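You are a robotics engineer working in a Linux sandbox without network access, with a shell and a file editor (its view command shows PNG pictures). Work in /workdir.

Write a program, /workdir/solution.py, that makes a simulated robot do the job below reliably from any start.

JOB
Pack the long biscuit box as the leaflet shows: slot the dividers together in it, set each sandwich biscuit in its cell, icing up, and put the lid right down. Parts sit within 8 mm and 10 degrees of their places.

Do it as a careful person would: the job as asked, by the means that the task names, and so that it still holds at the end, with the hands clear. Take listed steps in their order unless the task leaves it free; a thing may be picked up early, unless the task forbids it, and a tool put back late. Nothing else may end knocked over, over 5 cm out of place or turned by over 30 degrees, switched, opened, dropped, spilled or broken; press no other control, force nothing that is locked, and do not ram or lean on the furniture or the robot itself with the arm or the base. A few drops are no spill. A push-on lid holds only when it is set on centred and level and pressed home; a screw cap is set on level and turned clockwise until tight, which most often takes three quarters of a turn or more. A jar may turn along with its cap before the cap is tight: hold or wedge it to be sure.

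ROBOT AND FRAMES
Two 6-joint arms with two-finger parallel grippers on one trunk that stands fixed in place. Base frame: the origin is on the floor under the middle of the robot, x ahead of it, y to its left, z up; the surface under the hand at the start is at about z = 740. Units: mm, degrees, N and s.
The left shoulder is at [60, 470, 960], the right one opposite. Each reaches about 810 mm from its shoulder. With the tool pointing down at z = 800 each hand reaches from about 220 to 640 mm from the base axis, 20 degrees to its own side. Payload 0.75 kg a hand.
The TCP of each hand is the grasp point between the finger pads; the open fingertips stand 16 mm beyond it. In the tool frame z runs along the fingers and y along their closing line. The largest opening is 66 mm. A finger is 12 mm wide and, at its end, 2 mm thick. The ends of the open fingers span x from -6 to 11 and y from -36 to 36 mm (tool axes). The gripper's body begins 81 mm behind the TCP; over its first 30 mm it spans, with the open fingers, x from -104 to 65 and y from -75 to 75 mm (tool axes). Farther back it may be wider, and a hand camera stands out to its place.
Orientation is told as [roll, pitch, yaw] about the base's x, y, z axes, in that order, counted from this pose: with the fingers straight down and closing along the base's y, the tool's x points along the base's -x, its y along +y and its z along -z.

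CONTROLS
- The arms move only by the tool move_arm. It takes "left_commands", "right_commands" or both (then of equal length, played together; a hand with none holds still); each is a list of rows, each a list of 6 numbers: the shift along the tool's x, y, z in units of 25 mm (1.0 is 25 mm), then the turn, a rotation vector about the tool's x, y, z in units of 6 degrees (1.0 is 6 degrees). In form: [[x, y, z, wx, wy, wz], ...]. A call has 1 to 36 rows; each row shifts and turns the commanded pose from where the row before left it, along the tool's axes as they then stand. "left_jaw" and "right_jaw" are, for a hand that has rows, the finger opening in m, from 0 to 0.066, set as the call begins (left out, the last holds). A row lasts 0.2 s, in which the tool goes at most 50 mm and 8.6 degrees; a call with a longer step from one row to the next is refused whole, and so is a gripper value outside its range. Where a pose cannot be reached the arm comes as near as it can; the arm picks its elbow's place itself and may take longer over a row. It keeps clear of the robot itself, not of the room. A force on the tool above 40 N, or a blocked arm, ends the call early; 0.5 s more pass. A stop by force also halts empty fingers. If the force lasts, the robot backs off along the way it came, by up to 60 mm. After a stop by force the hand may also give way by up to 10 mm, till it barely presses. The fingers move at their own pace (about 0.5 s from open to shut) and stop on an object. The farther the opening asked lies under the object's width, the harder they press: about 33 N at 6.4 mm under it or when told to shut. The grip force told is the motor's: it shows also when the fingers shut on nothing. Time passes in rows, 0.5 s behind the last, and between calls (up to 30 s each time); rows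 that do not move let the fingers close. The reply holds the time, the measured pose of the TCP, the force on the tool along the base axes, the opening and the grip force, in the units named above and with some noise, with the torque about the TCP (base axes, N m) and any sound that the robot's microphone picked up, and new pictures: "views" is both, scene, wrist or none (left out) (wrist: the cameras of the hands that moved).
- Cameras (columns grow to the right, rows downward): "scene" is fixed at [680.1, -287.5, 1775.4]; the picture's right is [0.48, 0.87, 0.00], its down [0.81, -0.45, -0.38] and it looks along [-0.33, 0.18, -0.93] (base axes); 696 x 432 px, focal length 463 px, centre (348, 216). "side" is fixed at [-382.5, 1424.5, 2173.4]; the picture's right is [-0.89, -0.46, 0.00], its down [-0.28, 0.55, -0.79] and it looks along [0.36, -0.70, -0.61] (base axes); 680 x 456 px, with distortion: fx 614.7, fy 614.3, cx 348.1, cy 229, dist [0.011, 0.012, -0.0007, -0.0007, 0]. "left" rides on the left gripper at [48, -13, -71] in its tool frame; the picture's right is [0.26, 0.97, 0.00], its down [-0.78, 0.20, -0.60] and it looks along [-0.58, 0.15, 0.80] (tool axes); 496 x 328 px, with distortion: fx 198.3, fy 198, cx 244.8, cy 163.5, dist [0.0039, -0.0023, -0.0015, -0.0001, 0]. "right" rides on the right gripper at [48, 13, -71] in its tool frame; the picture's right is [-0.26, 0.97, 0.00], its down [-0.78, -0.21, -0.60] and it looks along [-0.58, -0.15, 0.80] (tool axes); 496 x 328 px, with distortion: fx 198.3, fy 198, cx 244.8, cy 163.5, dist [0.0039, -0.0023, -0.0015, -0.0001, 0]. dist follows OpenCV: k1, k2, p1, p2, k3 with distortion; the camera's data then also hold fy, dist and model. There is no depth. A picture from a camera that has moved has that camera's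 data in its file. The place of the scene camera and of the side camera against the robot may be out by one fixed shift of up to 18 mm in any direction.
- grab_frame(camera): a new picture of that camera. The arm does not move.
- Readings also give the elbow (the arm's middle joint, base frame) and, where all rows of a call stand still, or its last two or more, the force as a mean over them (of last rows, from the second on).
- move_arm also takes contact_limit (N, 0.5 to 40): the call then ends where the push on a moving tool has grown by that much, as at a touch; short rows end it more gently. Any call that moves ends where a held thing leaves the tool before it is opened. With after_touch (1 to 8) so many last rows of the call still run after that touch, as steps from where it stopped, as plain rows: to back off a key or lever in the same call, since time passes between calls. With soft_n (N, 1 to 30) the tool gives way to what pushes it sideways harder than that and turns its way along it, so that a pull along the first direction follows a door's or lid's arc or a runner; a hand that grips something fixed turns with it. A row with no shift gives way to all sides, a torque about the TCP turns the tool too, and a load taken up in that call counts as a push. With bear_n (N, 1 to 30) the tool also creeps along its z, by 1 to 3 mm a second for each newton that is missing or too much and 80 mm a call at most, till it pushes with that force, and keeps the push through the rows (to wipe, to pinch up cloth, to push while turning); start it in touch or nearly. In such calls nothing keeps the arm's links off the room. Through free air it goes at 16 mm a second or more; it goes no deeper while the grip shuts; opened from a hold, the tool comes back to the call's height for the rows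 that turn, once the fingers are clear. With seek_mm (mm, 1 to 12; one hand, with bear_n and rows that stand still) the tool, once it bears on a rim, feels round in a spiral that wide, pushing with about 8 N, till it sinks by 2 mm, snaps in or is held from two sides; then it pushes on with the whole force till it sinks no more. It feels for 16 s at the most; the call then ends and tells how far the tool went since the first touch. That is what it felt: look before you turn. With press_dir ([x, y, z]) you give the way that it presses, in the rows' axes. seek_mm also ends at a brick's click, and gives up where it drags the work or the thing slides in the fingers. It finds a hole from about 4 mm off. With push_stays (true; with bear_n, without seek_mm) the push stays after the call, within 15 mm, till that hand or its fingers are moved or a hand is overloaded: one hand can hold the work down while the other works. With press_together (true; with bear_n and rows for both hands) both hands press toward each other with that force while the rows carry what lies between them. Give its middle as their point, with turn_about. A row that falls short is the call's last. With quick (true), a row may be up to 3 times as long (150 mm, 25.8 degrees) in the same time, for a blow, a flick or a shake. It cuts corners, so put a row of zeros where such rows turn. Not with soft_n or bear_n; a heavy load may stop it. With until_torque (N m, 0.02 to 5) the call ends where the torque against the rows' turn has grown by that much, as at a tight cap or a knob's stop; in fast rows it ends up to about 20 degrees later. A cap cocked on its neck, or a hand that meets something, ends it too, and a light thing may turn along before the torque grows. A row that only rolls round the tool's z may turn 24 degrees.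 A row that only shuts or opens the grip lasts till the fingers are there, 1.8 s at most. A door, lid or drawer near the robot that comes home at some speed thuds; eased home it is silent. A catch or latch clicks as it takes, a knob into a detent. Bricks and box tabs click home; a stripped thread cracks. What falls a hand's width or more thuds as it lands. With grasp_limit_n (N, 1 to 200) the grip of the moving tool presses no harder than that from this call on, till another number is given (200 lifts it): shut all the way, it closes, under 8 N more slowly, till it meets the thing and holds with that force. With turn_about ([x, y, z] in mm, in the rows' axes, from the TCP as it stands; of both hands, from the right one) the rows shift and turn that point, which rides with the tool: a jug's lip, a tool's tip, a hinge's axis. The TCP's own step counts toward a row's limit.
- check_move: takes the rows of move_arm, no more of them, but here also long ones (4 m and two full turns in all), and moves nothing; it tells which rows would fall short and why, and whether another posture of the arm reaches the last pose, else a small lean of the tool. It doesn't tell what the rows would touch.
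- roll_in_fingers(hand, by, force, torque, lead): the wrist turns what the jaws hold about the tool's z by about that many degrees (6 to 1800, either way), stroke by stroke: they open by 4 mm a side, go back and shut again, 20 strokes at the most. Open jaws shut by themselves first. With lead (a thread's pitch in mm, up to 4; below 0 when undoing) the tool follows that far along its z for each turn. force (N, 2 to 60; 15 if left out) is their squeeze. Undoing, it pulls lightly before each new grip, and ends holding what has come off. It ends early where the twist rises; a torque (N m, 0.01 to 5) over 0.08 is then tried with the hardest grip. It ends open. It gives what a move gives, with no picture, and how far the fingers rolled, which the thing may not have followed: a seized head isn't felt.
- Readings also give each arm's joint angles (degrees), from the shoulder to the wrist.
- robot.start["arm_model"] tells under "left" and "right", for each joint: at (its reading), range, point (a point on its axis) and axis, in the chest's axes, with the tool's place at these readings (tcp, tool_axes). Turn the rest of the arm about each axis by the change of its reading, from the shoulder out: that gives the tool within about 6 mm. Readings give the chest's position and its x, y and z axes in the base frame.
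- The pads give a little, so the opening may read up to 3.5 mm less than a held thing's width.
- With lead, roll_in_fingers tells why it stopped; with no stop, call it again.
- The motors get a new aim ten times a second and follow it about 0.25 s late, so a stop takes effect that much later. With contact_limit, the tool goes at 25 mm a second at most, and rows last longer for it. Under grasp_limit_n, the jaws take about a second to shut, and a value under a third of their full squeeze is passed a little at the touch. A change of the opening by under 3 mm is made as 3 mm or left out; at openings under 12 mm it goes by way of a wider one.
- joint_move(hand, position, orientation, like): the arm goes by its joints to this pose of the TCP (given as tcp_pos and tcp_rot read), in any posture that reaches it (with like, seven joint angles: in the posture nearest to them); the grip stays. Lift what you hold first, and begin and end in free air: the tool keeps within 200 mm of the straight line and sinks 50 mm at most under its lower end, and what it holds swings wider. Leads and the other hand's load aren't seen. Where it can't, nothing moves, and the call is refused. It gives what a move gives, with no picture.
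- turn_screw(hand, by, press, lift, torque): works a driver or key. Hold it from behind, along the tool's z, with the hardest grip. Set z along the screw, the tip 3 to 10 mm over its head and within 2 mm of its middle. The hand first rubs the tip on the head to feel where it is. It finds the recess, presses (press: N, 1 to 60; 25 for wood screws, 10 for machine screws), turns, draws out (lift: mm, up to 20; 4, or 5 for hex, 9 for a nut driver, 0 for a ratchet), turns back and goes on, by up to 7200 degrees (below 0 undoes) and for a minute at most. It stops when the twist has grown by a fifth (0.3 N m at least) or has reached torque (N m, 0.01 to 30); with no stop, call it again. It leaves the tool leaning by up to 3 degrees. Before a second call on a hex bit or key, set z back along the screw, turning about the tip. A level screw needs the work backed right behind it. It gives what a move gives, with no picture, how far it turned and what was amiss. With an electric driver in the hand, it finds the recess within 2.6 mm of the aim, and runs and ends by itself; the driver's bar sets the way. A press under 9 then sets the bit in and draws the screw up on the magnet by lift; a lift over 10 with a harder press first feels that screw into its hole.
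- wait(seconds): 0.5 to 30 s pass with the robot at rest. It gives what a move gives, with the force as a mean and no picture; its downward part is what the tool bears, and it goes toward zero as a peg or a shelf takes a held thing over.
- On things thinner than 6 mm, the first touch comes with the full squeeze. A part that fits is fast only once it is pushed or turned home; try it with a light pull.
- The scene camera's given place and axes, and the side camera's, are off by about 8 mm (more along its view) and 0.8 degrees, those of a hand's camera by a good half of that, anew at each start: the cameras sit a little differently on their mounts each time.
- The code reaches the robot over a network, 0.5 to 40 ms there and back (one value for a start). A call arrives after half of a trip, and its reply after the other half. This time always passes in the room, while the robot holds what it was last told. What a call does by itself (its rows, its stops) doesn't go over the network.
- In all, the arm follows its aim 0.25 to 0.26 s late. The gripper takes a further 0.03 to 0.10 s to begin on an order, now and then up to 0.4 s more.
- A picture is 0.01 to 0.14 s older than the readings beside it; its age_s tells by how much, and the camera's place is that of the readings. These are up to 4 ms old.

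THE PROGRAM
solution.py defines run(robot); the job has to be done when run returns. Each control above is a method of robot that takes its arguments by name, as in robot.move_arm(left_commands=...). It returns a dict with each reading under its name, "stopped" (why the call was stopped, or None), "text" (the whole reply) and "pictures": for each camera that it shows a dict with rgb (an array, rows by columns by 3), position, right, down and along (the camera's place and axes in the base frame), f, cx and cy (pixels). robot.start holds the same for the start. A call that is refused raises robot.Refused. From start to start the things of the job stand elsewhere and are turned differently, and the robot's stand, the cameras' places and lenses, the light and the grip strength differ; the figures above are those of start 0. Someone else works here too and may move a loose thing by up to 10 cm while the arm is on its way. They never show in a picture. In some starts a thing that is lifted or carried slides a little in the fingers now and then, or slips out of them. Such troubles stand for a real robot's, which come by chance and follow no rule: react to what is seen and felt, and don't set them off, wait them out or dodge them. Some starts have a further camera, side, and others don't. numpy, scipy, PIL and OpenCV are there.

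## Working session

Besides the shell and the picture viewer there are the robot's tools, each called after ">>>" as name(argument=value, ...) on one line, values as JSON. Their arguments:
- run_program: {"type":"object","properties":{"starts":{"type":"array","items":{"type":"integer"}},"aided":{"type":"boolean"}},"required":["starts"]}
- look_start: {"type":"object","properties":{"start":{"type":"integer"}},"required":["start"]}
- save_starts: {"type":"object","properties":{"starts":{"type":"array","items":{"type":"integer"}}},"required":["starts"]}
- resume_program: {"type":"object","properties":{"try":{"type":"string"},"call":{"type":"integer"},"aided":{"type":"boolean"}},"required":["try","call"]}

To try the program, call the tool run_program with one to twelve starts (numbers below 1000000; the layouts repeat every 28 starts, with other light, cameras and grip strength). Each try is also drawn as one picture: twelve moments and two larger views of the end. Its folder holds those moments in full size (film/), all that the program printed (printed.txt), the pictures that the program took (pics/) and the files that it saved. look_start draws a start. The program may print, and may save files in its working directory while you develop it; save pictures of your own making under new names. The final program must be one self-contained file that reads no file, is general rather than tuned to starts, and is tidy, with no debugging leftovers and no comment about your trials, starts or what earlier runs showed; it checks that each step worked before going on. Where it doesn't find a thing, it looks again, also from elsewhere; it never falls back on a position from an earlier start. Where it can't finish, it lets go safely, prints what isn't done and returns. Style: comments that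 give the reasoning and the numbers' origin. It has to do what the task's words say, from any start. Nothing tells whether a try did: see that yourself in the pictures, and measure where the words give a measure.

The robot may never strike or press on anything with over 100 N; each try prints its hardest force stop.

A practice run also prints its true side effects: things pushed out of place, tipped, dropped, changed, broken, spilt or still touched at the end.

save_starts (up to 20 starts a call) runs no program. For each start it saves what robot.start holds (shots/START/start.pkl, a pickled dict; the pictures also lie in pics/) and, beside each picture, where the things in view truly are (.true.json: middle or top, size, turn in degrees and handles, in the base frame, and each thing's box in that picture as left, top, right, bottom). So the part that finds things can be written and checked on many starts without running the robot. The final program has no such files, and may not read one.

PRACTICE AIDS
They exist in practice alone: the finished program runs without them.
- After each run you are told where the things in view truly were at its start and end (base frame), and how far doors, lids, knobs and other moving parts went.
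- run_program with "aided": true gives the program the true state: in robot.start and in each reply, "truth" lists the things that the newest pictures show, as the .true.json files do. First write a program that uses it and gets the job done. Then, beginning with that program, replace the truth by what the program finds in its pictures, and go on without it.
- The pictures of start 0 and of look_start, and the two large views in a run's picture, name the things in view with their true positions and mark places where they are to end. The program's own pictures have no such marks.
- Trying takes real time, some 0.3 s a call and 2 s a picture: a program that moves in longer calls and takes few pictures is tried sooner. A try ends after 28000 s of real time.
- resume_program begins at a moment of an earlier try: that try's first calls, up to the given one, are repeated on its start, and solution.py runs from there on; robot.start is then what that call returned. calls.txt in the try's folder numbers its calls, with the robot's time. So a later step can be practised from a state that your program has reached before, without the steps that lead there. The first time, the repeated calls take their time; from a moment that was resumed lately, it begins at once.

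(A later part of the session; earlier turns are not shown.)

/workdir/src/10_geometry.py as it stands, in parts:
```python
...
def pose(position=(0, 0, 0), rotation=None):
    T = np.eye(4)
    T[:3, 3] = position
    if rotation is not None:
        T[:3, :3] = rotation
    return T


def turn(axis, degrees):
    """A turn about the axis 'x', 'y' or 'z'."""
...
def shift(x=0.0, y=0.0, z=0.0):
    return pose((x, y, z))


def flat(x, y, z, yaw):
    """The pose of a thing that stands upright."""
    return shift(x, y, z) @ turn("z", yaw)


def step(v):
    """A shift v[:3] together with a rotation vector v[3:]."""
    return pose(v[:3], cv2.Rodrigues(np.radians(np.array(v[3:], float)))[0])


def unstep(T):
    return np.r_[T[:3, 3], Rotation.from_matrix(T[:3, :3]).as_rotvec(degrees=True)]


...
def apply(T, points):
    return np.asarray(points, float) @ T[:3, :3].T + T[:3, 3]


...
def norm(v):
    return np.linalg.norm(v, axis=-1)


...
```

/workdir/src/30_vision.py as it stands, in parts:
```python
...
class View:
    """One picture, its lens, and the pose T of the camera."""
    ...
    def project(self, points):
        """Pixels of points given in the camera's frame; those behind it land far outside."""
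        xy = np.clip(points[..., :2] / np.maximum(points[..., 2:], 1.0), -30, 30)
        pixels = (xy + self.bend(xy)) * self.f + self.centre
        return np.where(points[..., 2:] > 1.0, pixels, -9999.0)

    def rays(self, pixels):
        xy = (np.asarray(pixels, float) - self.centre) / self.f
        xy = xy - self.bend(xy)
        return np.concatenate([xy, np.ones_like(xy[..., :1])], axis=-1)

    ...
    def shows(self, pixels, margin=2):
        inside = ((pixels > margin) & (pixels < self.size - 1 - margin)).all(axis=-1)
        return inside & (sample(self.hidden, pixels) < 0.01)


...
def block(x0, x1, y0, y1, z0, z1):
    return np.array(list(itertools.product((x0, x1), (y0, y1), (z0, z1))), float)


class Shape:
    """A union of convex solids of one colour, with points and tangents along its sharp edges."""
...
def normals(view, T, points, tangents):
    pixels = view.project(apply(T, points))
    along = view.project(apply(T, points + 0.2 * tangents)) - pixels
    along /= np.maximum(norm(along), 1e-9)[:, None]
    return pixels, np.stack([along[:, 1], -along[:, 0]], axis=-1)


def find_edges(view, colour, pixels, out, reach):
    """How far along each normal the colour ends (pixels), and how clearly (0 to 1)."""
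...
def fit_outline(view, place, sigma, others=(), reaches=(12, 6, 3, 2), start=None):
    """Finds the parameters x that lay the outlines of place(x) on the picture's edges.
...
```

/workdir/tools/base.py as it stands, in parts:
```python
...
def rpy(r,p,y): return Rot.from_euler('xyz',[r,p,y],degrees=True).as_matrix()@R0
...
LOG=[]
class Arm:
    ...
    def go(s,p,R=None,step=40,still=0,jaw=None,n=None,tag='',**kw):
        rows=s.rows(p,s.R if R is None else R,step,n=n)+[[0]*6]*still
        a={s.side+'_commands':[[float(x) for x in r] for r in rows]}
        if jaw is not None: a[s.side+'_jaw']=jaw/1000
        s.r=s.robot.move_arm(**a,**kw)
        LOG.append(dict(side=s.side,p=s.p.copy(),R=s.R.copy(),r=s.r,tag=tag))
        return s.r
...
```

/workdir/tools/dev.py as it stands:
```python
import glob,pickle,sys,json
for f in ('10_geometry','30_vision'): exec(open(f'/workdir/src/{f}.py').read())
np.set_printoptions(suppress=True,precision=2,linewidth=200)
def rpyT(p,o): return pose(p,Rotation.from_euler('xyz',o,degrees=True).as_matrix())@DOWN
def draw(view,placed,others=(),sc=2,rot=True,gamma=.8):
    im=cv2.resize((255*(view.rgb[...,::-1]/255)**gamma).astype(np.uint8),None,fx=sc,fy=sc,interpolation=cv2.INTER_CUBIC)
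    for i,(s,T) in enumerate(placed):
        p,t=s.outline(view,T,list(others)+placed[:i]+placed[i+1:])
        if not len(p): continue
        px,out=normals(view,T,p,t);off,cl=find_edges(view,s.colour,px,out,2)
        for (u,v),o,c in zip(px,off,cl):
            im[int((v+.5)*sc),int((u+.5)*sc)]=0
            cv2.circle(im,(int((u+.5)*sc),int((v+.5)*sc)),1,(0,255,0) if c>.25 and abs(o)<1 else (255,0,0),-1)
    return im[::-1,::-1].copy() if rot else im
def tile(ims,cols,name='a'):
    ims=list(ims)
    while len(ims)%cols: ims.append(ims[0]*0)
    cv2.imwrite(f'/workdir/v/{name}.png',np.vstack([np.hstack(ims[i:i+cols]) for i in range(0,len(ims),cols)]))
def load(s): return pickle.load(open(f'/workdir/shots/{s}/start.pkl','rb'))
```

View /workdir/v/a.png

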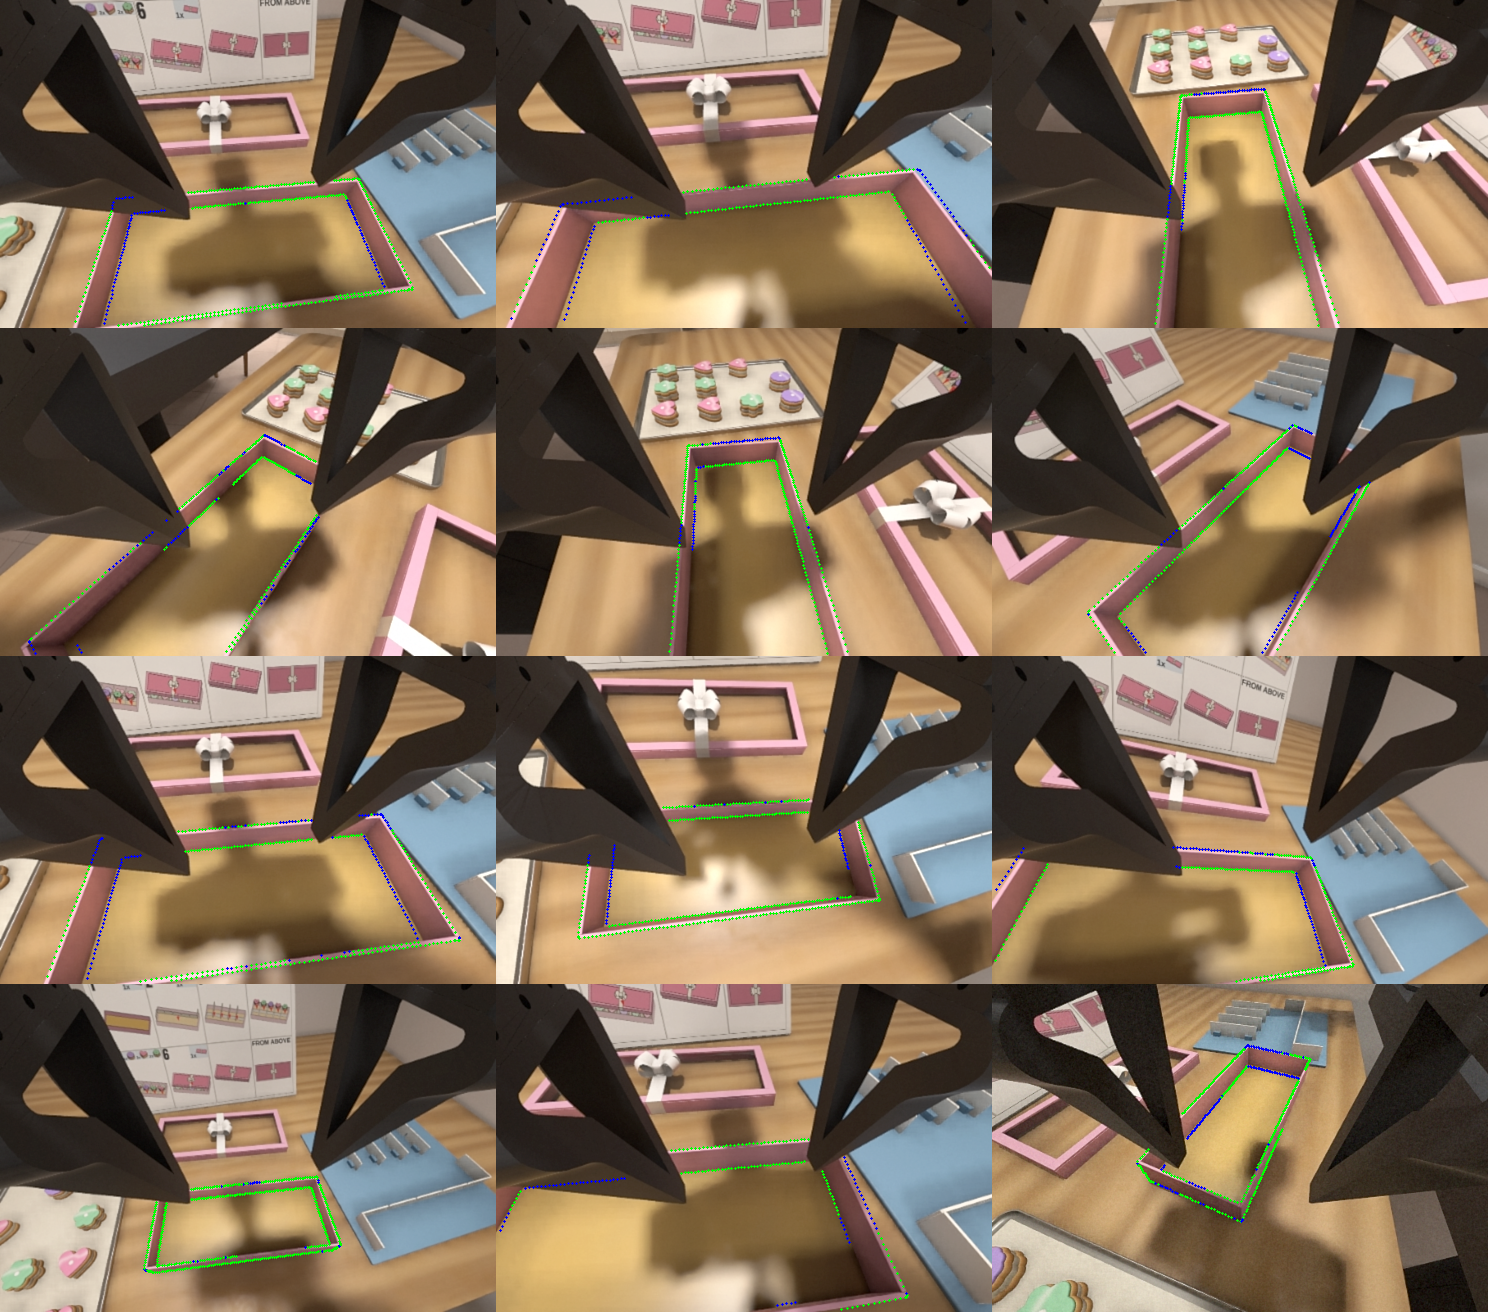

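```bash
cd /workdir; cat > tools/t2.py <<'E'
exec(open('/workdir/tools/dev.py').read())
def tcp(r,side): return rpyT(r[side+'_tcp_pos'],r[side+'_tcp_rot'])
data=[]
for s in range(28):
    st=load(s)
    for side in('left','right'):
        v=View(st['pictures'][side]);data.append((side,inv(tcp(st,side))@v.T,[(v,st[side+'_opening'])]))
for side in('left','right'):
    M=np.array([d[1] for d in data if d[0]==side]);print(side,M.mean(0)[:3].round(4).tolist(),M.std(0)[:3,3])
K=[k['r'] for k in pickle.load(open('runs/006_start0/keep.pkl','rb')) if k['tag']=='jaw']
data[1]=('right',data[1][1],[(View(r['pictures']['right']),r['right_opening']) for r in K])
def wedge(g,sg):
    xb,xa,y0,t0,xb2,xa2,y2,t2,zt=g
    P=np.vstack([block(xb,xa,y0,y0+t0,zt,zt)[::2],block(xb2,xa2,y2,y2+t2,-30,-30)[::2]])
    return P*[1,sg,1]
def lines(g,sg):
    P=wedge(g,sg) # 0:(xb,in) 1:(xb,out) 2:(xa,in) 3:(xa,out)
    return [(P[0],P[4],.03,.6),(P[3],P[7],.03,.5),(P[0],P[2],.25,.75)]
g=np.array([-4,6,0,1,-12,24,0,14,16.]);X=np.zeros((len(data),6))
sig=np.array([2.5,2.5,2.5,.3,.3,.3])
def pts(g,sg,op):
    p=[];t=[]
    for i,(a,b,u0,u1) in enumerate(lines(g,sg)):
        u=np.linspace(u0,u1,3 if i==2 else 12)[:,None];p.append(a+(b-a)*u+[0,sg*op/2,0]);t.append(np.tile((b-a)/norm(b-a),(len(u),1)))
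    return np.vstack(p),np.vstack(t)
for reach in (14,10,6,4,3,2):
    obs=[]
    for i,(side,M,vs) in enumerate(data):
        T=inv(M@step(X[i]))
        for v,op in vs:
            for sg in(1,-1):
                p,t=pts(g,sg,op);px,out=normals(v,T,p,t)
                cen=v.project(apply(T,wedge(g,sg).mean(0)+[0,sg*op/2,0]))
                out*=np.sign(((px-cen)*out).sum(1))[:,None]
                off,cl=find_edges(v,'dark',px,out,reach)
                if op<15: cl[:12]=0;cl[24:]=0
                obs.append((i,v,op,sg,px+off[:,None]*out,out,(cl>.3)*1.))
    def res(z):
        g=z[:9];X=z[9:].reshape(-1,6);Ts=[inv(d[1]@step(x)) for d,x in zip(data,X)]
        r=[w*((v.project(apply(Ts[i],pts(g,sg,op)[0]))-e)*o).sum(1) for i,v,op,sg,e,o,w in obs]
        return np.concatenate(r+[(X/sig).ravel()*.5,[(g[3]-1)*5,(g[6]-2)*.1,(g[7]-14)*.1]])
    from scipy.sparse import lil_matrix
    z=np.r_[g,X.ravel()];S=lil_matrix((len(res(z)),len(z)));S[:,:9]=1
    for j,o in enumerate(obs): S[27*j:27*j+27,9+6*o[0]:15+6*o[0]]=1
    for j in range(X.size): S[27*len(obs)+j,9+j]=1
    s=least_squares(res,z,jac_sparsity=S,loss='soft_l1',f_scale=.5,max_nfev=15);g=s.x[:9];X=s.x[9:].reshape(-1,6)
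    print(reach,g,np.median(np.abs(s.fun[s.fun!=0])),X.mean(0),X.std(0),X[1])
print(X[::2].mean(0),X[1::2].mean(0))
pickle.dump((g,X),open('v/fing.pkl','wb'))
E
time python3 tools/t2.py
```

```text
left [[0.256, -0.7758, -0.5767, 48.0775], [0.9667, 0.2054, 0.1529, -12.8294], [-0.0002, -0.5967, 0.8025, -70.8556]] [0.76 0.62 0.58]
right [[-0.2559, -0.7758, -0.5768, 48.1986], [0.9667, -0.2054, -0.1526, 12.8346], [-0.0001, -0.5967, 0.8025, -71.0839]] [0.74 0.7  0.18]
14 [ -3.06   7.11   0.04   1.06 -17.1   18.46   3.18  16.67  17.39] 0.23582748021867483 [-0.05 -0.09 -0.07  0.02 -0.22  0.09] [1.08 2.05 4.14 0.51 0.98 0.55] [-0.16  0.43 -1.26 -0.    0.06  0.54]
10 [ -3.48   6.64   0.23   1.09 -19.79  16.8    4.44  17.55  18.78] 0.09120566436804056 [-0.49 -0.13  0.3   0.02 -0.01 -0.02] [2.49 2.89 4.46 0.17 0.2  0.36] [-0.53  0.51 -1.17  0.13  0.36  0.26]
6 [ -3.44   6.64   0.18   1.18 -19.9   16.78   4.47  17.41  18.81] 0.08583947860961567 [-0.51 -0.19  0.42  0.02 -0.01 -0.02] [2.53 2.93 4.46 0.17 0.19 0.35] [-0.52  0.43 -1.04  0.12  0.36  0.23]
4 [ -3.45   6.63   0.19   1.17 -19.93  16.76   4.49  17.48  18.84] 0.08111604592956437 [-0.51 -0.2   0.42  0.02 -0.01 -0.02] [2.53 2.93 4.46 0.16 0.19 0.36] [-0.53  0.41 -1.04  0.11  0.36  0.23]
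3 [ -3.42   6.66   0.17   1.19 -19.88  16.76   4.46  17.49  18.77] 0.08222135457768094 [-0.51 -0.19  0.43  0.01 -0.01 -0.02] [2.53 2.93 4.46 0.17 0.19 0.35] [-0.52  0.4  -1.02  0.1   0.35  0.24]
2 [ -3.39   6.67   0.15   1.21 -19.85  16.76   4.45  17.5   18.73] 0.07994033399961559 [-0.51 -0.19  0.43  0.02 -0.01 -0.02] [2.52 2.93 4.45 0.17 0.18 0.35] [-0.46  0.4  -1.01  0.1   0.32  0.23]
[-0.87  0.11  0.62 -0.02  0.03 -0.21] [-0.15 -0.5   0.24  0.05 -0.04  0.16]
real	0m17.962s
user	0m17.546s
sys	0m0.461s
```

```bash
cd /workdir; cat > tools/t3.py <<'E'
exec(open('/workdir/tools/dev.py').read())
from scipy.optimize import minimize
def tcp(r,side): return rpyT(r[side+'_tcp_pos'],r[side+'_tcp_rot'])
g,X=pickle.load(open('v/fing.pkl','rb'))
st=load(0);M=inv(tcp(st,'right'))@View(st['pictures']['right']).T@step(X[1])
K=[k['r'] for k in pickle.load(open('runs/006_start0/keep.pkl','rb')) if k['tag']=='jaw']
V=[(View(r['pictures']['right']),r['right_opening']) for r in K]
D=[(v.smooth.max(2)<62)&(v.smooth.max(2)-v.smooth.min(2)<32) for v,_ in V]
W=np.vstack([block(-3.4,6.7,.15,1.35,18.7,18.7)[::2],block(-19.9,16.8,4.45,21.9,-30,-30)[::2]])
def pieces(z):
    prof=z[:8].reshape(4,2)
    return [W,np.array([[x,y,zz] for x,zz in list(prof)+[(-21,-30),(-21,-75)] for y in z[8:10]])]
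def mask(z,v,op):
    m=np.zeros(v.rgb.shape[:2],np.uint8)
    for P in pieces(z):
        for sg in(1,-1):
            Q=apply(inv(M),(P+[0,op/2,0])*[1,sg,1]);Q[:,2]=np.maximum(Q[:,2],3)
            cv2.fillConvexPoly(m,cv2.convexHull((v.project(Q)*8).astype(np.int32)),1,shift=3)
    return m>0
def cost(z): return sum((3*(d&~m).sum()+(m&~d).sum()) for (v,op),d in zip(V,D) for m in [mask(z,v,op)])
z=np.array([17,-30,27,-40,27,-50,18,-75,5,23.])
for i in range(3):
    s=minimize(cost,z,method='Nelder-Mead',options=dict(maxfev=800,initial_simplex=np.vstack([z,z+2*np.eye(10)])));z=s.x;print(z,s.fun)
ims=[]
for v,op in [V[i] for i in(0,2,3,6)]:
    im=(255*(v.rgb[...,::-1]/255)**.6).astype(np.uint8).copy();cv2.drawContours(im,cv2.findContours(mask(z,v,op).astype(np.uint8),0,1)[0],-1,(0,255,0),1);ims.append(im[::-1,::-1])
tile(ims,2)
E
python3 tools/t3.py
```

```text
[ 14.35 -29.25  24.02 -42.04  26.31 -49.28  14.43 -66.63   5.1   26.1 ] 53960.0
[ 14.34 -29.23  24.03 -42.04  26.31 -49.28  14.43 -66.63   5.1   26.1 ] 53954.0
[ 14.4  -29.36  24.27 -42.33  26.34 -49.04  14.82 -66.49   5.14  26.06] 53856.0
```

View /workdir/v/a.png

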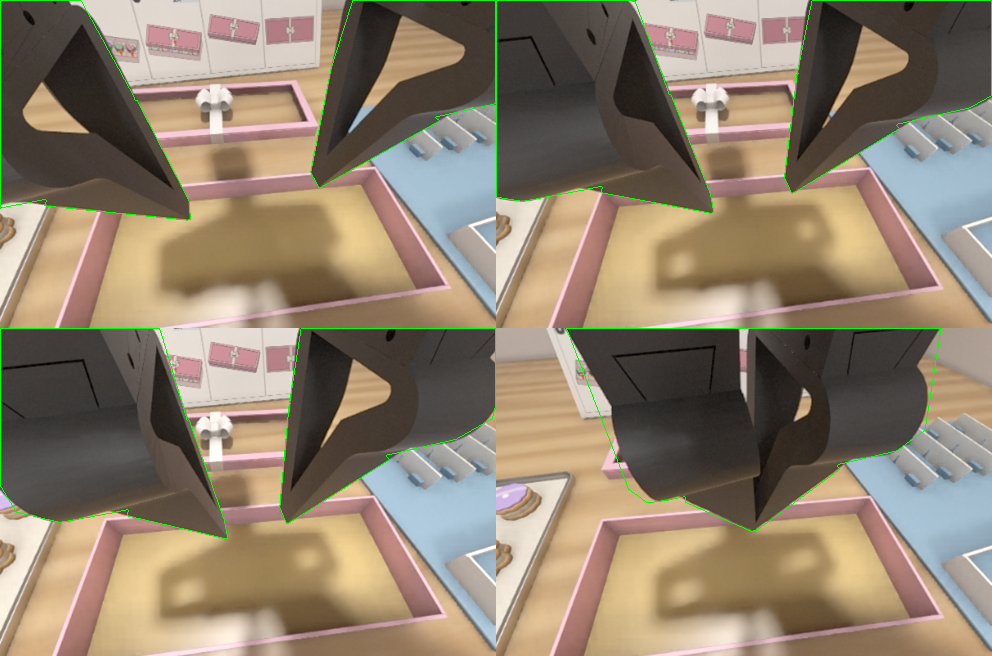

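```bash
cd /workdir; cat >> src/30_vision.py <<'E'

class Contour(Shape):
    """A shape whose outline is given point by point; its solids only serve to cover others."""

    def __init__(self, colour, solids, points, tangents, middle):
        super().__init__(colour, solids, spacing=100.0)
        self.points, self.tangents, self.middle = points, tangents, np.array(middle, float)

    def outline(self, view, T, others=()):
        pixels, out = normals(view, T, self.points, self.tangents)
        away = ((pixels - view.project(apply(T, self.middle))) * out).sum(axis=1)
        tangents = self.tangents * np.sign(np.median(away)) if self.closed else self.tangents * np.sign(away)[:, None]
        depth = apply(T, self.points)[:, 2]
        keep = view.shows(pixels)
        for shape, U in others:
            keep &= shape.depth(U, view.rays(pixels)) > depth - 3
        return self.points[keep], tangents[keep]

    @property
    def closed(self):
        return self.colour != "dark"

E
cat > src/40_hand.py <<'E'
# ---------------------------------------------------------------------------------------------
# The hand. Its finger was triangulated in the hand's camera at several openings: a wedge with a
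# knuckle behind it. y counts outward from half the opening.
# ---------------------------------------------------------------------------------------------

TIP = 18.7
WEDGE = np.array([(x, y, z) for xs, ys, z in (((-3.4, 6.7), (0.15, 1.35), TIP),
                                              ((-19.9, 16.8), (4.45, 21.9), -30.0))
                  for x in xs for y in ys])
KNUCKLE = np.array([(x, y, z) for x, z in ((14.4, -29.4), (24.3, -42.3), (26.3, -49), (14.8, -66.5),
                                           (-21, -30), (-21, -75)) for y in (5.1, 26.1)])


def on_finger(points, side, opening):
    return (np.asarray(points) + (0, opening / 2, 0)) * (1, side, 1)


def finger(side, opening):
    """The three edges round a fingertip that the hand's camera sees against the background."""
    wedge = on_finger(WEDGE, side, opening)
    points, tangents = [], []
    for a, b, parts in ((0, 4, np.linspace(0.03, 0.6, 16)), (3, 7, np.linspace(0.03, 0.5, 16)),
                        (0, 2, np.linspace(0.25, 0.75, 4))):
        points += [wedge[a] + (wedge[b] - wedge[a]) * part for part in parts]
        tangents += [(wedge[b] - wedge[a]) / norm(wedge[b] - wedge[a])] * len(parts)
    return Contour("dark", [wedge], np.array(points), np.array(tangents), wedge.mean(axis=0))


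def hide_fingers(view, mount, opening):
    """Marks the pixels that the hand's own fingers cover."""
    mask = np.zeros(view.rgb.shape[:2], np.uint8)
    for piece, side in itertools.product((WEDGE, KNUCKLE), (1, -1)):
        corners = apply(inv(mount), on_finger(piece, side, opening))
        corners[:, 2] = np.maximum(corners[:, 2], 3.0)
        cv2.fillConvexPoly(mask, cv2.convexHull((view.project(corners) * 8).astype(np.int32)), 1, shift=3)
    view.hidden = cv2.dilate(mask, np.ones((3, 3), np.uint8)).astype(np.float32)


def find_mount(view, nominal, opening):
    """The camera's true pose in the tool's frame, from where the fingers show; None if they don't.

    The mount is out by some 4 mm and half a degree, so the search starts from several places.
    """
    view.hidden[:] = 0
    fingers = [finger(side, opening) for side in (1, -1)]
    fits = [fit_outline(view, lambda x: [(f, inv(nominal @ step(x))) for f in fingers],
                        [4, 4, 5, 0.4, 0.4, 0.4], reaches=(12, 8, 4, 2, 2), start=start + (0, 0, 0, 0))
            for start in ((0, 0), (5, 0), (-5, 0), (0, 5), (0, -5))]
    best = max(fits, key=lambda fit: fit.matched)
    return (nominal @ step(best.x), best.share)

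E
sed -i "s/for f in ('10_geometry','30_vision')/for f in ('10_geometry','30_vision','40_hand')/" tools/dev.py
cat >> tools/dev.py <<'E'
def tcp(r,side): return rpyT(r[side+'_tcp_pos'],r[side+'_tcp_rot'])
def views(K,tags=None):
    "hand views of a log with mounts from the fingers; v.T = reading * true mount"
    out=[];mount={}
    R=[(k['r'],k['side']) for k in K if (tags is None or k['tag'] in tags) and k['side'] in k['r']['pictures']] if 'r' in K[0] else [(r,s) for r in K for s in('left','right') if s in r['pictures']]
    for side in('left','right'):
        c=[(r,View(r['pictures'][side])) for r,s in R if s==side and r[side+'_opening']>40][:4]
        if c: mount[side]=max((find_mount(v,inv(tcp(r,side))@v.T,r[side+'_opening']) for r,v in c),key=lambda m:m[1])[0]
    for r,side in R:
        v=View(r['pictures'][side]);v.side=side;v.r=r;v.mount=mount[side];v.read=tcp(r,side);v.T=v.read@v.mount;hide_fingers(v,v.mount,r[side+'_opening']);out.append(v)
    return out
def dims(V,Ts,make,warp,g,sg,others=lambda g:[],rounds=3,sig=[5,5,5,2,2,2]):
    "joint fit of dimensions g and per-view poses; make(g)->Shape, warp(points,g0,g1)"
    g=np.array(g,float);gp=g.copy();Ts=list(Ts)
    for it in range(rounds):
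        S=make(g);A=np.diag(np.array(sg,float)**-2.);b=A@(g-gp);rs=[]
        for i,v in enumerate(V):
            O=lambda T:[(o,T) for o in others(g)]
            f=fit_outline(v,lambda x:[(S,inv(step(x))@Ts[i])],sig,others=O(Ts[i]),reaches=(4,3,2));Ts[i]=T=inv(step(f.x))@Ts[i]
            p,t=S.outline(v,T,O(T))
            if len(p)<20: continue
            px,out=normals(v,T,p,t);off,cl=find_edges(v,S.colour,px,out,3);e=px+off[:,None]*out
            m=lambda z:((v.project(apply(inv(step(z[:6]))@T,warp(p,g,g+z[6:])))-e)*out).sum(1)
            n=6+len(g);r=m(np.zeros(n));J=np.stack([(m(.01*d)-r)/.01 for d in np.eye(n)],1);w=cl*(cl>.25)/(1+(r/1.5)**2)**2
            H=J.T@(J*w[:,None]);H[:6,:6]+=np.diag(np.array(sig,float)**-2.);q=J.T@(w*r);Ki=H[6:,:6]@np.linalg.inv(H[:6,:6])
            A+=H[6:,6:]-Ki@H[:6,6:];b+=q[6:]-Ki@q[:6];rs+=list(r[cl>.25])
        g=g-np.linalg.solve(A,b);print(g,'med',round(np.median(np.abs(rs)),3),'bias',round(np.median(rs),3))
    print('sd',np.sqrt(np.diag(np.linalg.inv(A))))
    return g,Ts
def wsym(v,a,b): return np.sign(v)*np.interp(np.abs(v),[0]+list(a),[0]+list(b))
E
cat > tools/t4.py <<'E'
exec(open('/workdir/tools/dev.py').read())
def make(g):
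    w,l,H,t,fl=g[0]/2,g[1]/2,g[2],g[3],g[4]
    S=[]
    for z0,z1 in((0,fl),(fl,H)):
        if z0==0: S.append(block(-w,w,-l,l,0,fl))
    return Shape('pink',[block(-w,-w+t,-l,l,0,H),block(w-t,w,-l,l,0,H),block(-w,w,-l,-l+t,0,H),block(-w,w,l-t,l,0,H)])
class BoxS(Shape):
    def __init__(s,g):
        w,l,H,t,fl=g[0]/2,g[1]/2,g[2],g[3],g[4]
        super().__init__('pink',[block(-w,-w+t,-l,l,fl,H),block(w-t,w,-l,l,fl,H),block(-w,w,-l,-l+t,fl,H),block(-w,w,l-t,l,fl,H)]+[block(-w,-w+.1,-l,l,0,H),block(w-.1,w,-l,l,0,H),block(-w,w,-l,-l+.1,0,H),block(-w,w,l-.1,l,0,H)][:4])
        p=s.points;low_in=(p[:,2]<fl-.01)&(np.abs(p[:,0])<w-.01)&(np.abs(p[:,1])<l-.01)
        _,first=np.unique(p.round(0),axis=0,return_index=True);k=np.zeros(len(p),bool);k[first]=True;k&=~low_in
        s.points,s.tangents=p[k],s.tangents[k]
        s.floor=Shape('gold',[block(-w+t,w-t,-l+t,l-t,0,fl)])
def warp(p,a,b):
    return np.stack([wsym(p[:,0],[a[0]/2-a[3],a[0]/2],[b[0]/2-b[3],b[0]/2]),wsym(p[:,1],[a[1]/2-a[3],a[1]/2],[b[1]/2-b[3],b[1]/2]),np.interp(p[:,2],[0,a[4],a[2]],[0,b[4],b[2]])],1)
class Box2(Shape):
    "walls stand on the floor's level inside; the outer foot is at the table"
    def __init__(s,g):
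        w,l,H,t,fl=g[0]/2,g[1]/2,g[2],g[3],g[4]
        def wall(a,b):
            return np.array([(x,y,z) for (x0,y0) in (a,b) for x,y,z in((x0*w,y0*l,0),(x0*w,y0*l,H),(x0*(w-t),y0*(l-t),fl),(x0*(w-t),y0*(l-t),H))])
        c=[(1,1),(1,-1),(-1,-1),(-1,1)]
        super().__init__('pink',[wall(c[i],c[i-1]) for i in range(4)])
for d,B in(('runs/009_start0',flat(369,-132,740,-8)),('runs/009_start12',flat(381,-140,740,5))):
    V=views(pickle.load(open(d+'/keep.pkl','rb')),['cal'])
    g=[107,263,35,2,3];S=Box2(g);Ts=[]
    for v in V:
        f=fit_outline(v,lambda x:[(S,inv(v.T@step(x))@B)],[10,10,10,4,4,4],reaches=(24,16,10,6,3,2));Ts.append(inv(v.T@step(f.x))@B)
    g,Ts=dims(V,Ts,Box2,warp,g,[5,.01,5,2,3],rounds=5)
    for v,T in zip(V,Ts): print(v.side[0],v.read[:3,3].round(),unstep(inv(v.read)@B@inv(T)@inv(v.mount)).round(1),end='\n' if 0 else ' | ') if 0 else None
tile([draw(v,[(Box2(g),T)],sc=1) for v,T in list(zip(V,Ts))[0:24:4]],3)
E
time python3 tools/t4.py
```

```text
[107.1  263.    34.09   2.38   3.21] med 0.146 bias -0.002
[107.09 263.    33.78   2.43   3.03] med 0.104 bias -0.013
[107.08 263.    33.63   2.44   2.9 ] med 0.103 bias -0.016
[107.09 263.    33.51   2.45   2.78] med 0.102 bias -0.016
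[107.11 263.    33.39   2.46   2.67] med 0.101 bias -0.015
sd [0.08 0.01 0.11 0.03 0.12]
[107.07 263.    34.27   2.42   3.43] med 0.131 bias -0.02
[107.14 263.    33.89   2.52   3.23] med 0.108 bias -0.018
[107.17 263.    33.72   2.53   3.05] med 0.103 bias -0.018
[107.18 263.    33.67   2.54   3.  ] med 0.101 bias -0.016
[107.19 263.    33.66   2.53   2.99] med 0.102 bias -0.016
sd [0.09 0.01 0.12 0.04 0.14]
real	0m12.642s
user	0m12.483s
sys	0m0.341s
```

```bash
cd /workdir; cat > src/20_arm.py <<'E'
# ---------------------------------------------------------------------------------------------
# The arm, from robot.start["arm_model"]: waist, shoulder, elbow and a three-axis wrist.
# ---------------------------------------------------------------------------------------------

SHOULDER = {"left": np.array([60.0, 470.0, 960.0]), "right": np.array([60.0, -470.0, 960.0])}
UPPER_ARM = np.hypot(59.55, 300.0)
ELBOW_CRANK = np.degrees(np.arctan2(59.55, 300.0))
FOREARM = 300.0
WRIST_TO_TCP = 199.8


def forward(side, q):
    return (pose(SHOULDER[side]) @ turn("z", q[0]) @ turn("y", q[1]) @ shift(59.55, 0, 300.0)
            @ turn("y", q[2]) @ shift(z=FOREARM) @ turn("z", q[3]) @ turn("y", q[4])
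            @ turn("z", q[5]) @ shift(z=WRIST_TO_TCP))


def stretch(side, T):
    """The distance from the shoulder to the wrist; the arm is straight at 606."""
    return norm(T[:3, 3] - WRIST_TO_TCP * T[:3, 2] - SHOULDER[side])


def joints(side, T):
    """The joint angles for a tool pose, elbow up; beyond reach, those of the straight arm."""
    wrist = T[:3, 3] - WRIST_TO_TCP * T[:3, 2] - SHOULDER[side]
    d = np.clip(norm(wrist), 100.0, UPPER_ARM + FOREARM - 0.01)
    waist = np.degrees(np.arctan2(wrist[1], wrist[0]))
    lean = np.degrees(np.arctan2(norm(wrist[:2]), wrist[2]))
    upper = lean - np.degrees(np.arccos((UPPER_ARM ** 2 + d * d - FOREARM ** 2) / (2 * UPPER_ARM * d)))
    fore = lean + np.degrees(np.arccos((FOREARM ** 2 + d * d - UPPER_ARM ** 2) / (2 * FOREARM * d)))
    M = (turn("z", waist) @ turn("y", fore)).T @ T
    hand = np.degrees([np.arctan2(M[1, 2], M[0, 2]), np.arccos(np.clip(M[2, 2], -1, 1)),
                       np.arctan2(M[2, 1], -M[2, 0])])
    return np.r_[waist, upper - ELBOW_CRANK, fore - upper + ELBOW_CRANK, hand]

E
sed -i "s/for f in ('10_geometry','30_vision'/for f in ('10_geometry','20_arm','30_vision'/" tools/dev.py
cat > tools/t5.py <<'E'
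src=open('/workdir/tools/t4.py').read();exec(src[:src.index("for d,B in")])
S=Box2([107.1,263,34,2.5,3.3])
out=[]
for d,B in(('runs/009_start0',flat(369,-132,740,-8)),('runs/009_start12',flat(381,-140,740,5))):
    V=views(pickle.load(open(d+'/keep.pkl','rb')),['cal','app','app2','dither']);D=[]
    for v in V:
        f=fit_outline(v,lambda x:[(S,inv(v.T@step(x))@B)],[10,10,10,4,4,4],reaches=(24,16,10,6,3,2,2))
        D.append((v.side,v.read,v.mount,v.T@step(f.x),f.information,f.share))
    for side in('right','left'):
        Ds=[x for x in D if x[0]==side]
        def res(z,w=True):
            Bn=B@flat(z[0],z[1],0,z[2]);r=[]
            for _,rd,M,Tc,I,sh in Ds:
                q=joints(side,rd);C=forward(side,q+z[3:9])@M@step(np.r_[0,0,0,z[9:12]])
                meas=Bn@inv(B)@Tc
                e=unstep(inv(meas)@C)
                if w: e=np.linalg.cholesky(np.linalg.inv(np.linalg.inv(I+np.eye(6)*1e-3)+np.diag([.5,.5,.5,.15,.15,.15])**2)).T@e
                else: e=joints(side,meas@inv(M@step(np.r_[0,0,0,z[9:12]])))-q-z[3:9];e=np.r_[e,(meas@inv(M@step(np.r_[0,0,0,z[9:12]]))-forward(side,q+z[3:9]))[:3,3]]
                r.append(e)
            return np.concatenate(r+[z/np.r_[.5,.5,.5,[3]*6,[.4]*3]]) if w else np.array(r)
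        s=least_squares(res,np.zeros(12),loss='soft_l1');print(d,side,s.x)
        for x,e in zip(Ds,res(s.x,False)):
            if side=='right' and d[-1]=='0' or side=='left': print(joints(side,x[1]).round(),e[:6].round(1),e[6:].round(1),round(x[5],2))
        print(res(s.x,False).std(0))
E
time python3 tools/t5.py
```

```text
runs/009_start0 right [ 0.22  0.25  0.39  0.79 -0.06 -0.06 -1.63 -0.14  0.25  0.28 -0.29  0.28]
[47. 28. 90.  1. 61. 47.] [ 0.1 -0.1  0.  -0.1 -0.1  0.2] [-0.1  0.3  0.3] 0.99
[48. 28. 90. -0. 61. 47.] [ 0.1  0.  -0.  -0.2 -0.   0.2] [-0.2  0.5 -0.1] 1.0
[48. 30. 91.  1. 61. 48.] [ 0.1 -0.   0.  -0.1 -0.   0.1] [-0.1  0.1  0. ] 1.0
[48. 29. 91.  1. 61. 48.] [ 0.  -0.   0.1 -0.  -0.   0. ] [-0.2 -0.2 -0.2] 1.0
[47. 29. 90.  1. 62. 47.] [ 0.1  0.1 -0.1 -0.1  0.   0.2] [-0.3  0.5 -0.1] 1.0
[48. 29. 91.  0. 61. 47.] [ 0.  -0.   0.1 -0.  -0.1  0. ] [-0.2 -0.1 -0.2] 0.99
[48. 25. 88.  0. 69. 47.] [ 0.1  0.2 -0.2 -0.   0.2  0.1] [-0.2  0.8 -0.1] 0.99
[ 53.  22. 100.   0.  58.  53.] [ 0.1  0.  -0.  -0.1  0.1  0.2] [-0.3  0.1  0. ] 0.93
[45. 34. 86.  0. 61. 45.] [-0.   0.   0.   0.  -0.  -0.1] [-0.   0.  -0.2] 1.0
[ 42.  23. 101.   0.  57.  -3.] [-0.  -0.  -0.   0.   0.2  0. ] [-0.2 -0.3  0.4] 1.0
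[ 44.  23.  99.   1.  58. -46.] [-0.3 -0.2  0.2  0.2  0.  -0.3] [ 0.5 -2.3  0.5] 0.98
[ 38.  14. 105.   0.  62. -52.] [-0.1  0.1 -0.3  0.1  0.3 -0.2] [ 0.7 -0.2  0.9] 0.91
[ 45.  31.  84.   1.  65. -90.] [-0.2  0.2 -0.4  0.1  0.4 -0.3] [ 1.4 -0.6  0.1] 0.84
[  47.   29.   89.    1.   63. -132.] [-0.4  0.2 -0.4  0.4  0.3 -0.6] [ 2.2 -0.9 -0.1] 0.99
[ 47.  28.  90.   0.  63. -43.] [-0.3 -0.1  0.2  0.3  0.1 -0.5] [ 0.6 -1.9  0.2] 0.95
[47. 28. 90.  0. 63. 47.] [ 0.1  0.2 -0.2 -0.1  0.2  0.2] [-0.2  0.7 -0.1] 1.0
[50. 33. 82.  0. 65. 95.] [ 0.   0.3 -0.5  0.   0.4  0.1] [ 0.3  0.6 -0.1] 0.96
[ 51.  34.  81.   0.  65. 140.] [-0.   0.7 -1.2  0.1  0.9 -0.1] [1.2 1.8 0. ] 0.96
[48. 29. 89.  0. 63. 48.] [ 0.1  0.1 -0.2 -0.1  0.2  0.1] [-0.2  0.5 -0.3] 1.0
[ 52.  23.  97. -20.  50.  64.] [ 0.1  0.2 -0.2 -0.1  0.4  0.2] [-0.7  0.2 -0.8] 1.0
[42. 36. 74. 13. 86. 39.] [-0.   0.  -0.1  0.1  0.  -0.1] [0.5 0.3 0.5] 0.99
[ 41.  20. 102.  21.  48.  28.] [ 0.  -0.1  0.1 -0.2 -0.1  0.2] [ 0.3 -0.3  0.4] 0.99
[ 53.  36.  73. -12.  87.  55.] [ 0.1  0.4 -0.5  0.1  0.4  0. ] [-0.4  1.4 -0.9] 0.99
[ 24.   7. 118.   1.  55. -36.] [ 0.1 -0.4 -0.  -0.2  0.2  0.3] [-0.1 -0.2  2.3] 0.95
[52. 13. 84.  0. 83. 52.] [ 0.4 -0.1  0.2 -0.3 -0.3  0.3] [-1.6  1.2 -0.8] 0.93
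[52. 38. 78.  0. 65. 52.] [ 0.  -0.2  0.5 -0.1 -0.6  0. ] [-0.4 -0.3 -0.8] 0.9
[ 42.  25. 103.   0.  53.  42.] [ 0.1  0.3 -0.6 -0.2  0.7  0.4] [0.4 0.8 0.4] 0.97
[0.17 0.21 0.32 0.16 0.29 0.24 0.71 0.85 0.62]
runs/009_start0 left [ 0.37 -0.57 -0.41  0.06 -0.83  0.95 -0.87 -1.35  0.88 -0.01  0.08 -0.04]
[-59.  38.  63.  -0.  79. -15.] [-0.1 -0.2  0.5  0.  -0.5 -0.1] [-0.7  0.  -0.6] 0.82
[-59.  41.  67.   0.  72.  30.] [-0.1 -0.1  0.3  0.1 -0.3 -0.2] [-0.2  0.  -0.5] 0.83
[-54.  34.  76.   0.  71.  35.] [-0.   0.  -0.   0.1 -0.2 -0.2] [ 0.4 -0.6 -0.2] 0.84
[-54.  57.  34. -20.  92.   7.] [-0.1 -1.5  3.1  0.2 -1.8  0.6] [-1.4  1.9 -1.4] 0.87
[-62.  42.  62.  -0.  77. -62.] [-0.2 -0.   0.4  0.3 -0.6 -0.1] [-0.6 -0.5 -1.6] 0.86
[-62.  40.  47.   0.  95. -33.] [-0.1 -0.9  1.9  0.1 -1.4 -0. ] [-1.2  1.  -1.4] 0.91
[-57.  49.  47.  -0.  84.  78.] [ 0.3  0.7 -1.4 -0.4  1.1  0.5] [ 1.8  0.3 -0.1] 0.96
[0.15 0.66 1.31 0.22 0.86 0.29 1.   0.83 0.56]
runs/009_start12 right [ 1.19  0.58  0.1   0.57 -0.8   0.98  0.24 -2.16  2.47  0.28 -0.48  0.42]
[0.45 0.23 0.48 0.54 0.52 0.98 0.88 1.41 0.99]
runs/009_start12 left [ 0.19 -0.42 -2.97  1.52 -1.94  2.34 -4.88 -2.73  2.85  0.17  0.14 -0.35]
[-59.  41.  58.  -0.  81. -14.] [-0.1 -0.5  1.1  0.1 -1.1  0.1] [-0.7  0.2 -1.4] 0.95
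[-58.  44.  61.  -0.  74.  31.] [-0.  -0.   0.1  0.  -0.1 -0.1] [-0.2  0.1 -0.2] 0.9
[-54.  37.  71.  -0.  73.  36.] [ 0.3  0.7 -1.2  0.   0.6  0.3] [ 3.9 -0.9  0. ] 0.88
[-53.  67.  15. -19. 101.   6.] [  1.4 -15.5  26.    1.1 -12.4   7.6] [ 3.6 23.4 20.8] 0.56
[-61.  44.  59.   1.  78. -60.] [-0.2 -0.6  1.5  0.1 -1.5 -0.1] [-1.6  0.3 -1.9] 0.93
[-61.  42.  43.   1.  96. -30.] [-0.6 -1.   2.1  0.6 -1.3 -0.7] [-3.9  0.4 -1.3] 0.83
[-57.  52.  41.   1.  87.  80.] [ 0.3  0.6 -0.8 -0.4  0.6  0.2] [ 1.1  0.6 -1.5] 0.94
[0.59 5.41 9.02 0.46 4.26 2.69 2.6  8.14 7.67]
real	0m10.389s
user	0m9.821s
sys	0m0.546s
```

```bash
cd /workdir; cat > tools/e6.py <<'E'
def run(robot):
    L=Arm(robot,'left');R=Arm(robot,'right')
    L.go([300,400,1000],rpy(0,0,0))
    def v(A,p,o,tag,jaw=None): A.go(p,rpy(*o),still=2,views='wrist',jaw=jaw,tag=tag)
    for p,o in [((345,-439,870),(0,0,0)),((305,-439,810),(0,0,0)),((300,-385,805),(0,0,0)),((300,-490,805),(0,0,0)),((330,-480,860),(0,0,90)),((370,-439,810),(0,0,170)),((350,-439,880),(0,0,130)),((330,-400,850),(0,0,45))]: v(R,p,o,'long')
    for p,o in [((460,-439,850),(0,0,0)),((460,-335,805),(0,0,-90)),((460,-439,850),(0,0,-45)),((460,-439,850),(0,0,45)),((460,-545,805),(0,0,90)),((460,-464,805),(0,0,0))]: v(R,p,o,'short')
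    for p,o in [((520,-170,900),(0,0,0)),((540,-160,850),(0,-10,0)),((565,-140,815),(0,-20,0)),((540,-190,850),(0,-10,45)),((560,-200,850),(0,-10,90)),((560,-160,815),(0,-20,90)),((520,-150,815),(0,-20,0))]: v(R,p,o,'lid')
    R.go([350,-400,950],rpy(0,0,0))
    for p,o in [((390,175,870),(0,0,0)),((330,175,815),(0,0,0)),((400,175,815),(0,0,0)),((400,110,815),(0,0,0)),((460,230,815),(0,0,0)),((515,150,815),(0,0,0)),((490,140,850),(0,20,0)),((420,170,850),(0,20,0)),((420,170,830),(0,0,-60))]: v(L,p,o,'bis')
    pickle.dump(LOG,open('keep.pkl','wb'))
E
cat tools/base.py tools/e6.py > solution.py
```

```text
(no output)
```

>>> run_program(starts=[0])

```text
start 0: the program ran to its end; ended at 70 s after 32 calls; force stops 0; side effects: none; picture: runs/010_start0/film.png
truly, at the start (base frame, mm): long biscuit box middle [369.0, -132.0, 757.0], turned -98.0 degrees; long divider middle [331.0, -439.0, 759.0], turned -90.0 degrees; short divider middle [460.0, -364.0, 759.0], turned 0.0 degrees; short divider middle [461.0, -414.0, 759.0], turned 0.0 degrees; short divider middle [461.0, -464.0, 759.0], turned 0.0 degrees; short divider middle [461.0, -514.0, 759.0], turned 0.0 degrees; heart sandwich biscuit middle [370.0, 106.0, 754.0], turned -93.0 degrees; flower sandwich biscuit middle [311.0, 242.0, 754.0], turned -93.0 degrees; round sandwich biscuit middle [505.0, 165.0, 754.0], turned -93.0 degrees; heart sandwich biscuit middle [377.0, 238.0, 754.0], turned -93.0 degrees; flower sandwich biscuit middle [436.0, 103.0, 754.0], turned -93.0 degrees; flower sandwich biscuit middle [308.0, 176.0, 754.0], turned -93.0 degrees; heart sandwich biscuit middle [443.0, 234.0, 754.0], turned -93.0 degrees; round sandwich biscuit middle [502.0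, 99.0, 754.0], turned -93.0 degrees; flower sandwich biscuit middle [374.0, 172.0, 754.0], turned -93.0 degrees; heart sandwich biscuit middle [304.0, 110.0, 754.0], turned -93.0 degrees
truly, at the end (base frame, mm): long biscuit box middle [369.0, -132.0, 757.0], turned -98.0 degrees; long divider middle [331.0, -439.0, 759.0], turned -90.0 degrees; short divider middle [460.0, -364.0, 759.0], turned 0.0 degrees; short divider middle [461.0, -414.0, 759.0], turned 0.0 degrees; short divider middle [461.0, -464.0, 759.0], turned 0.0 degrees; short divider middle [461.0, -514.0, 759.0], turned 0.0 degrees; heart sandwich biscuit middle [370.0, 106.0, 754.0], turned -93.0 degrees; flower sandwich biscuit middle [311.0, 242.0, 754.0], turned -93.0 degrees; round sandwich biscuit middle [505.0, 165.0, 754.0], turned -93.0 degrees; heart sandwich biscuit middle [377.0, 238.0, 754.0], turned -93.0 degrees; flower sandwich biscuit middle [436.0, 103.0, 754.0], turned -93.0 degrees; flower sandwich biscuit middle [308.0, 176.0, 754.0], turned -93.0 degrees; heart sandwich biscuit middle [443.0, 234.0, 754.0], turned -93.0 degrees; round sandwich biscuit middle [502.0, 99.0, 754.0], turned -93.0 degrees; flower sandwich biscuit middle [374.0, 172.0, 754.0], turned -93.0 degrees; heart sandwich biscuit middle [304.0, 110.0, 754.0], turned -93.0 degrees
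```

```bash
cd /workdir; cat > tools/t6.py <<'E'
exec(open('/workdir/tools/dev.py').read())
K=pickle.load(open('runs/010_start0/keep.pkl','rb'))
def mk(g):
    l,w,H,t=g
    return Shape('card',[block(-t/2,t/2,-l,l,0,H),block(-w,0,l-t,l,0,H),block(0,w,-l,-l+t,0,H)])
def warp(p,a,b): return np.stack([wsym(p[:,0],[a[3]/2,a[1]],[b[3]/2,b[1]]),wsym(p[:,1],[a[0]-a[3],a[0]],[b[0]-b[3],b[0]]),p[:,2]*b[2]/a[2]],1)
V=views(K,['long']);g=[128,50,26,2];S=mk(g);B=flat(331,-439,746,0);Ts=[]
for v in V:
    f=fit_outline(v,lambda x:[(S,inv(v.T@step(x))@B)],[6,6,6,2,2,2],reaches=(20,14,10,6,3,2));Ts.append(inv(v.T@step(f.x))@B);print(f.x,f.matched,round(f.share,2))
g,Ts=dims(V,Ts,mk,warp,g,[.01,2,2,1])
def rect(v,T,o,ex,ey,w,h,sc):
    U,W=np.meshgrid(np.arange(w*sc)/sc,np.arange(h*sc)/sc);P=np.array(o)+U[...,None]*ex+W[...,None]*ey
    px=v.project(apply(T,P)).astype(np.float32);return cv2.remap(v.rgb[...,::-1],px,None,cv2.INTER_CUBIC).clip(0,255).astype(np.uint8)
ims=[rect(V[i],Ts[i],[-1,y+20,32],[0,-1,0],[0,0,-1],40,36,9) for i,y in((1,25.6),(1,-25.6),(2,76.8),(3,-76.8))]
V2=views(K,['short']);SS=Shape('card',[block(-50,50,-1,1,0,26)]);Ts2=[]
B=flat(460.6,-439,746,0)
for v in V2:
    pl=lambda x:[(SS,inv(v.T@step(x))@B@shift(y=y)) for y in(75,25,-25,-75)]
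    f=fit_outline(v,pl,[6,6,6,2,2,2],reaches=(20,14,10,6,3,2));Ts2.append(pl(f.x));print(f.x,f.matched,round(f.share,2))
ims+=[rect(V2[i],Ts2[i][j][1],[x-20,y,32],[1,0,0],[0,0,-1],40,36,9) for i,j,y,x in((1,0,1,0),(4,3,-1,0),(1,0,1,35),(4,3,-1,-35))]
for im in ims:
    for k in range(0,40,5): cv2.line(im,(k*9,0),(k*9,8),(0,0,255));cv2.line(im,(0,(32-k)*9),(8,(32-k)*9),(0,0,255))
tile(ims,4)
tile([draw(V[i],[(mk(g),Ts[i])],sc=1) for i in(0,1,4)]+[draw(V2[i],Ts2[i],sc=1) for i in(0,1,5)]+[draw(v,[],sc=1) for v in [views(K,['lid'])[i] for i in(1,2,5)]],3,'b')
E
python3 tools/t6.py
```

```text
[-0.56 -0.62 -2.39 -0.61 -0.22 -0.77] 211 0.95
[-0.49  0.23 -2.58 -0.26  0.06 -0.91] 122 0.84
[ 0.62 -0.36 -2.23 -0.54 -0.05 -1.  ] 107 0.89
[ 0.77 -0.2  -2.41 -0.18 -0.25 -0.94] 92 0.94
[-0.87 -1.07 -0.33  0.34  0.06 -0.72] 156 0.9
[-1.41  1.1  -2.62  0.86  0.66 -0.14] 118 0.94
[-0.07 -1.13 -1.69  0.54  0.07 -0.28] 156 0.9
[ 0.23  0.59 -2.13  0.07 -0.5  -1.02] 141 0.91
[128.    49.9   26.25   1.94] med 0.085 bias -0.017
[128.    49.89  26.41   1.9 ] med 0.086 bias -0.013
[128.    49.89  26.44   1.89] med 0.087 bias -0.009
sd [0.01 0.28 0.4  0.21]
[ 0.16 -0.66 -2.43 -0.49 -0.5  -0.88] 231 0.86
[-0.24  1.47 -3.4   0.45  0.53 -0.08] 200 0.62
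[ 0.09 -1.06 -2.53 -0.81 -0.11 -0.56] 231 0.87
[ 0.12  0.8  -2.67  0.49 -0.56 -0.85] 247 0.86
[ 0.98  3.88 -3.5   2.   -0.19 -0.68] 211 0.66
[ 0.34 -0.93 -2.69 -0.42 -0.43 -0.98] 214 0.85
```

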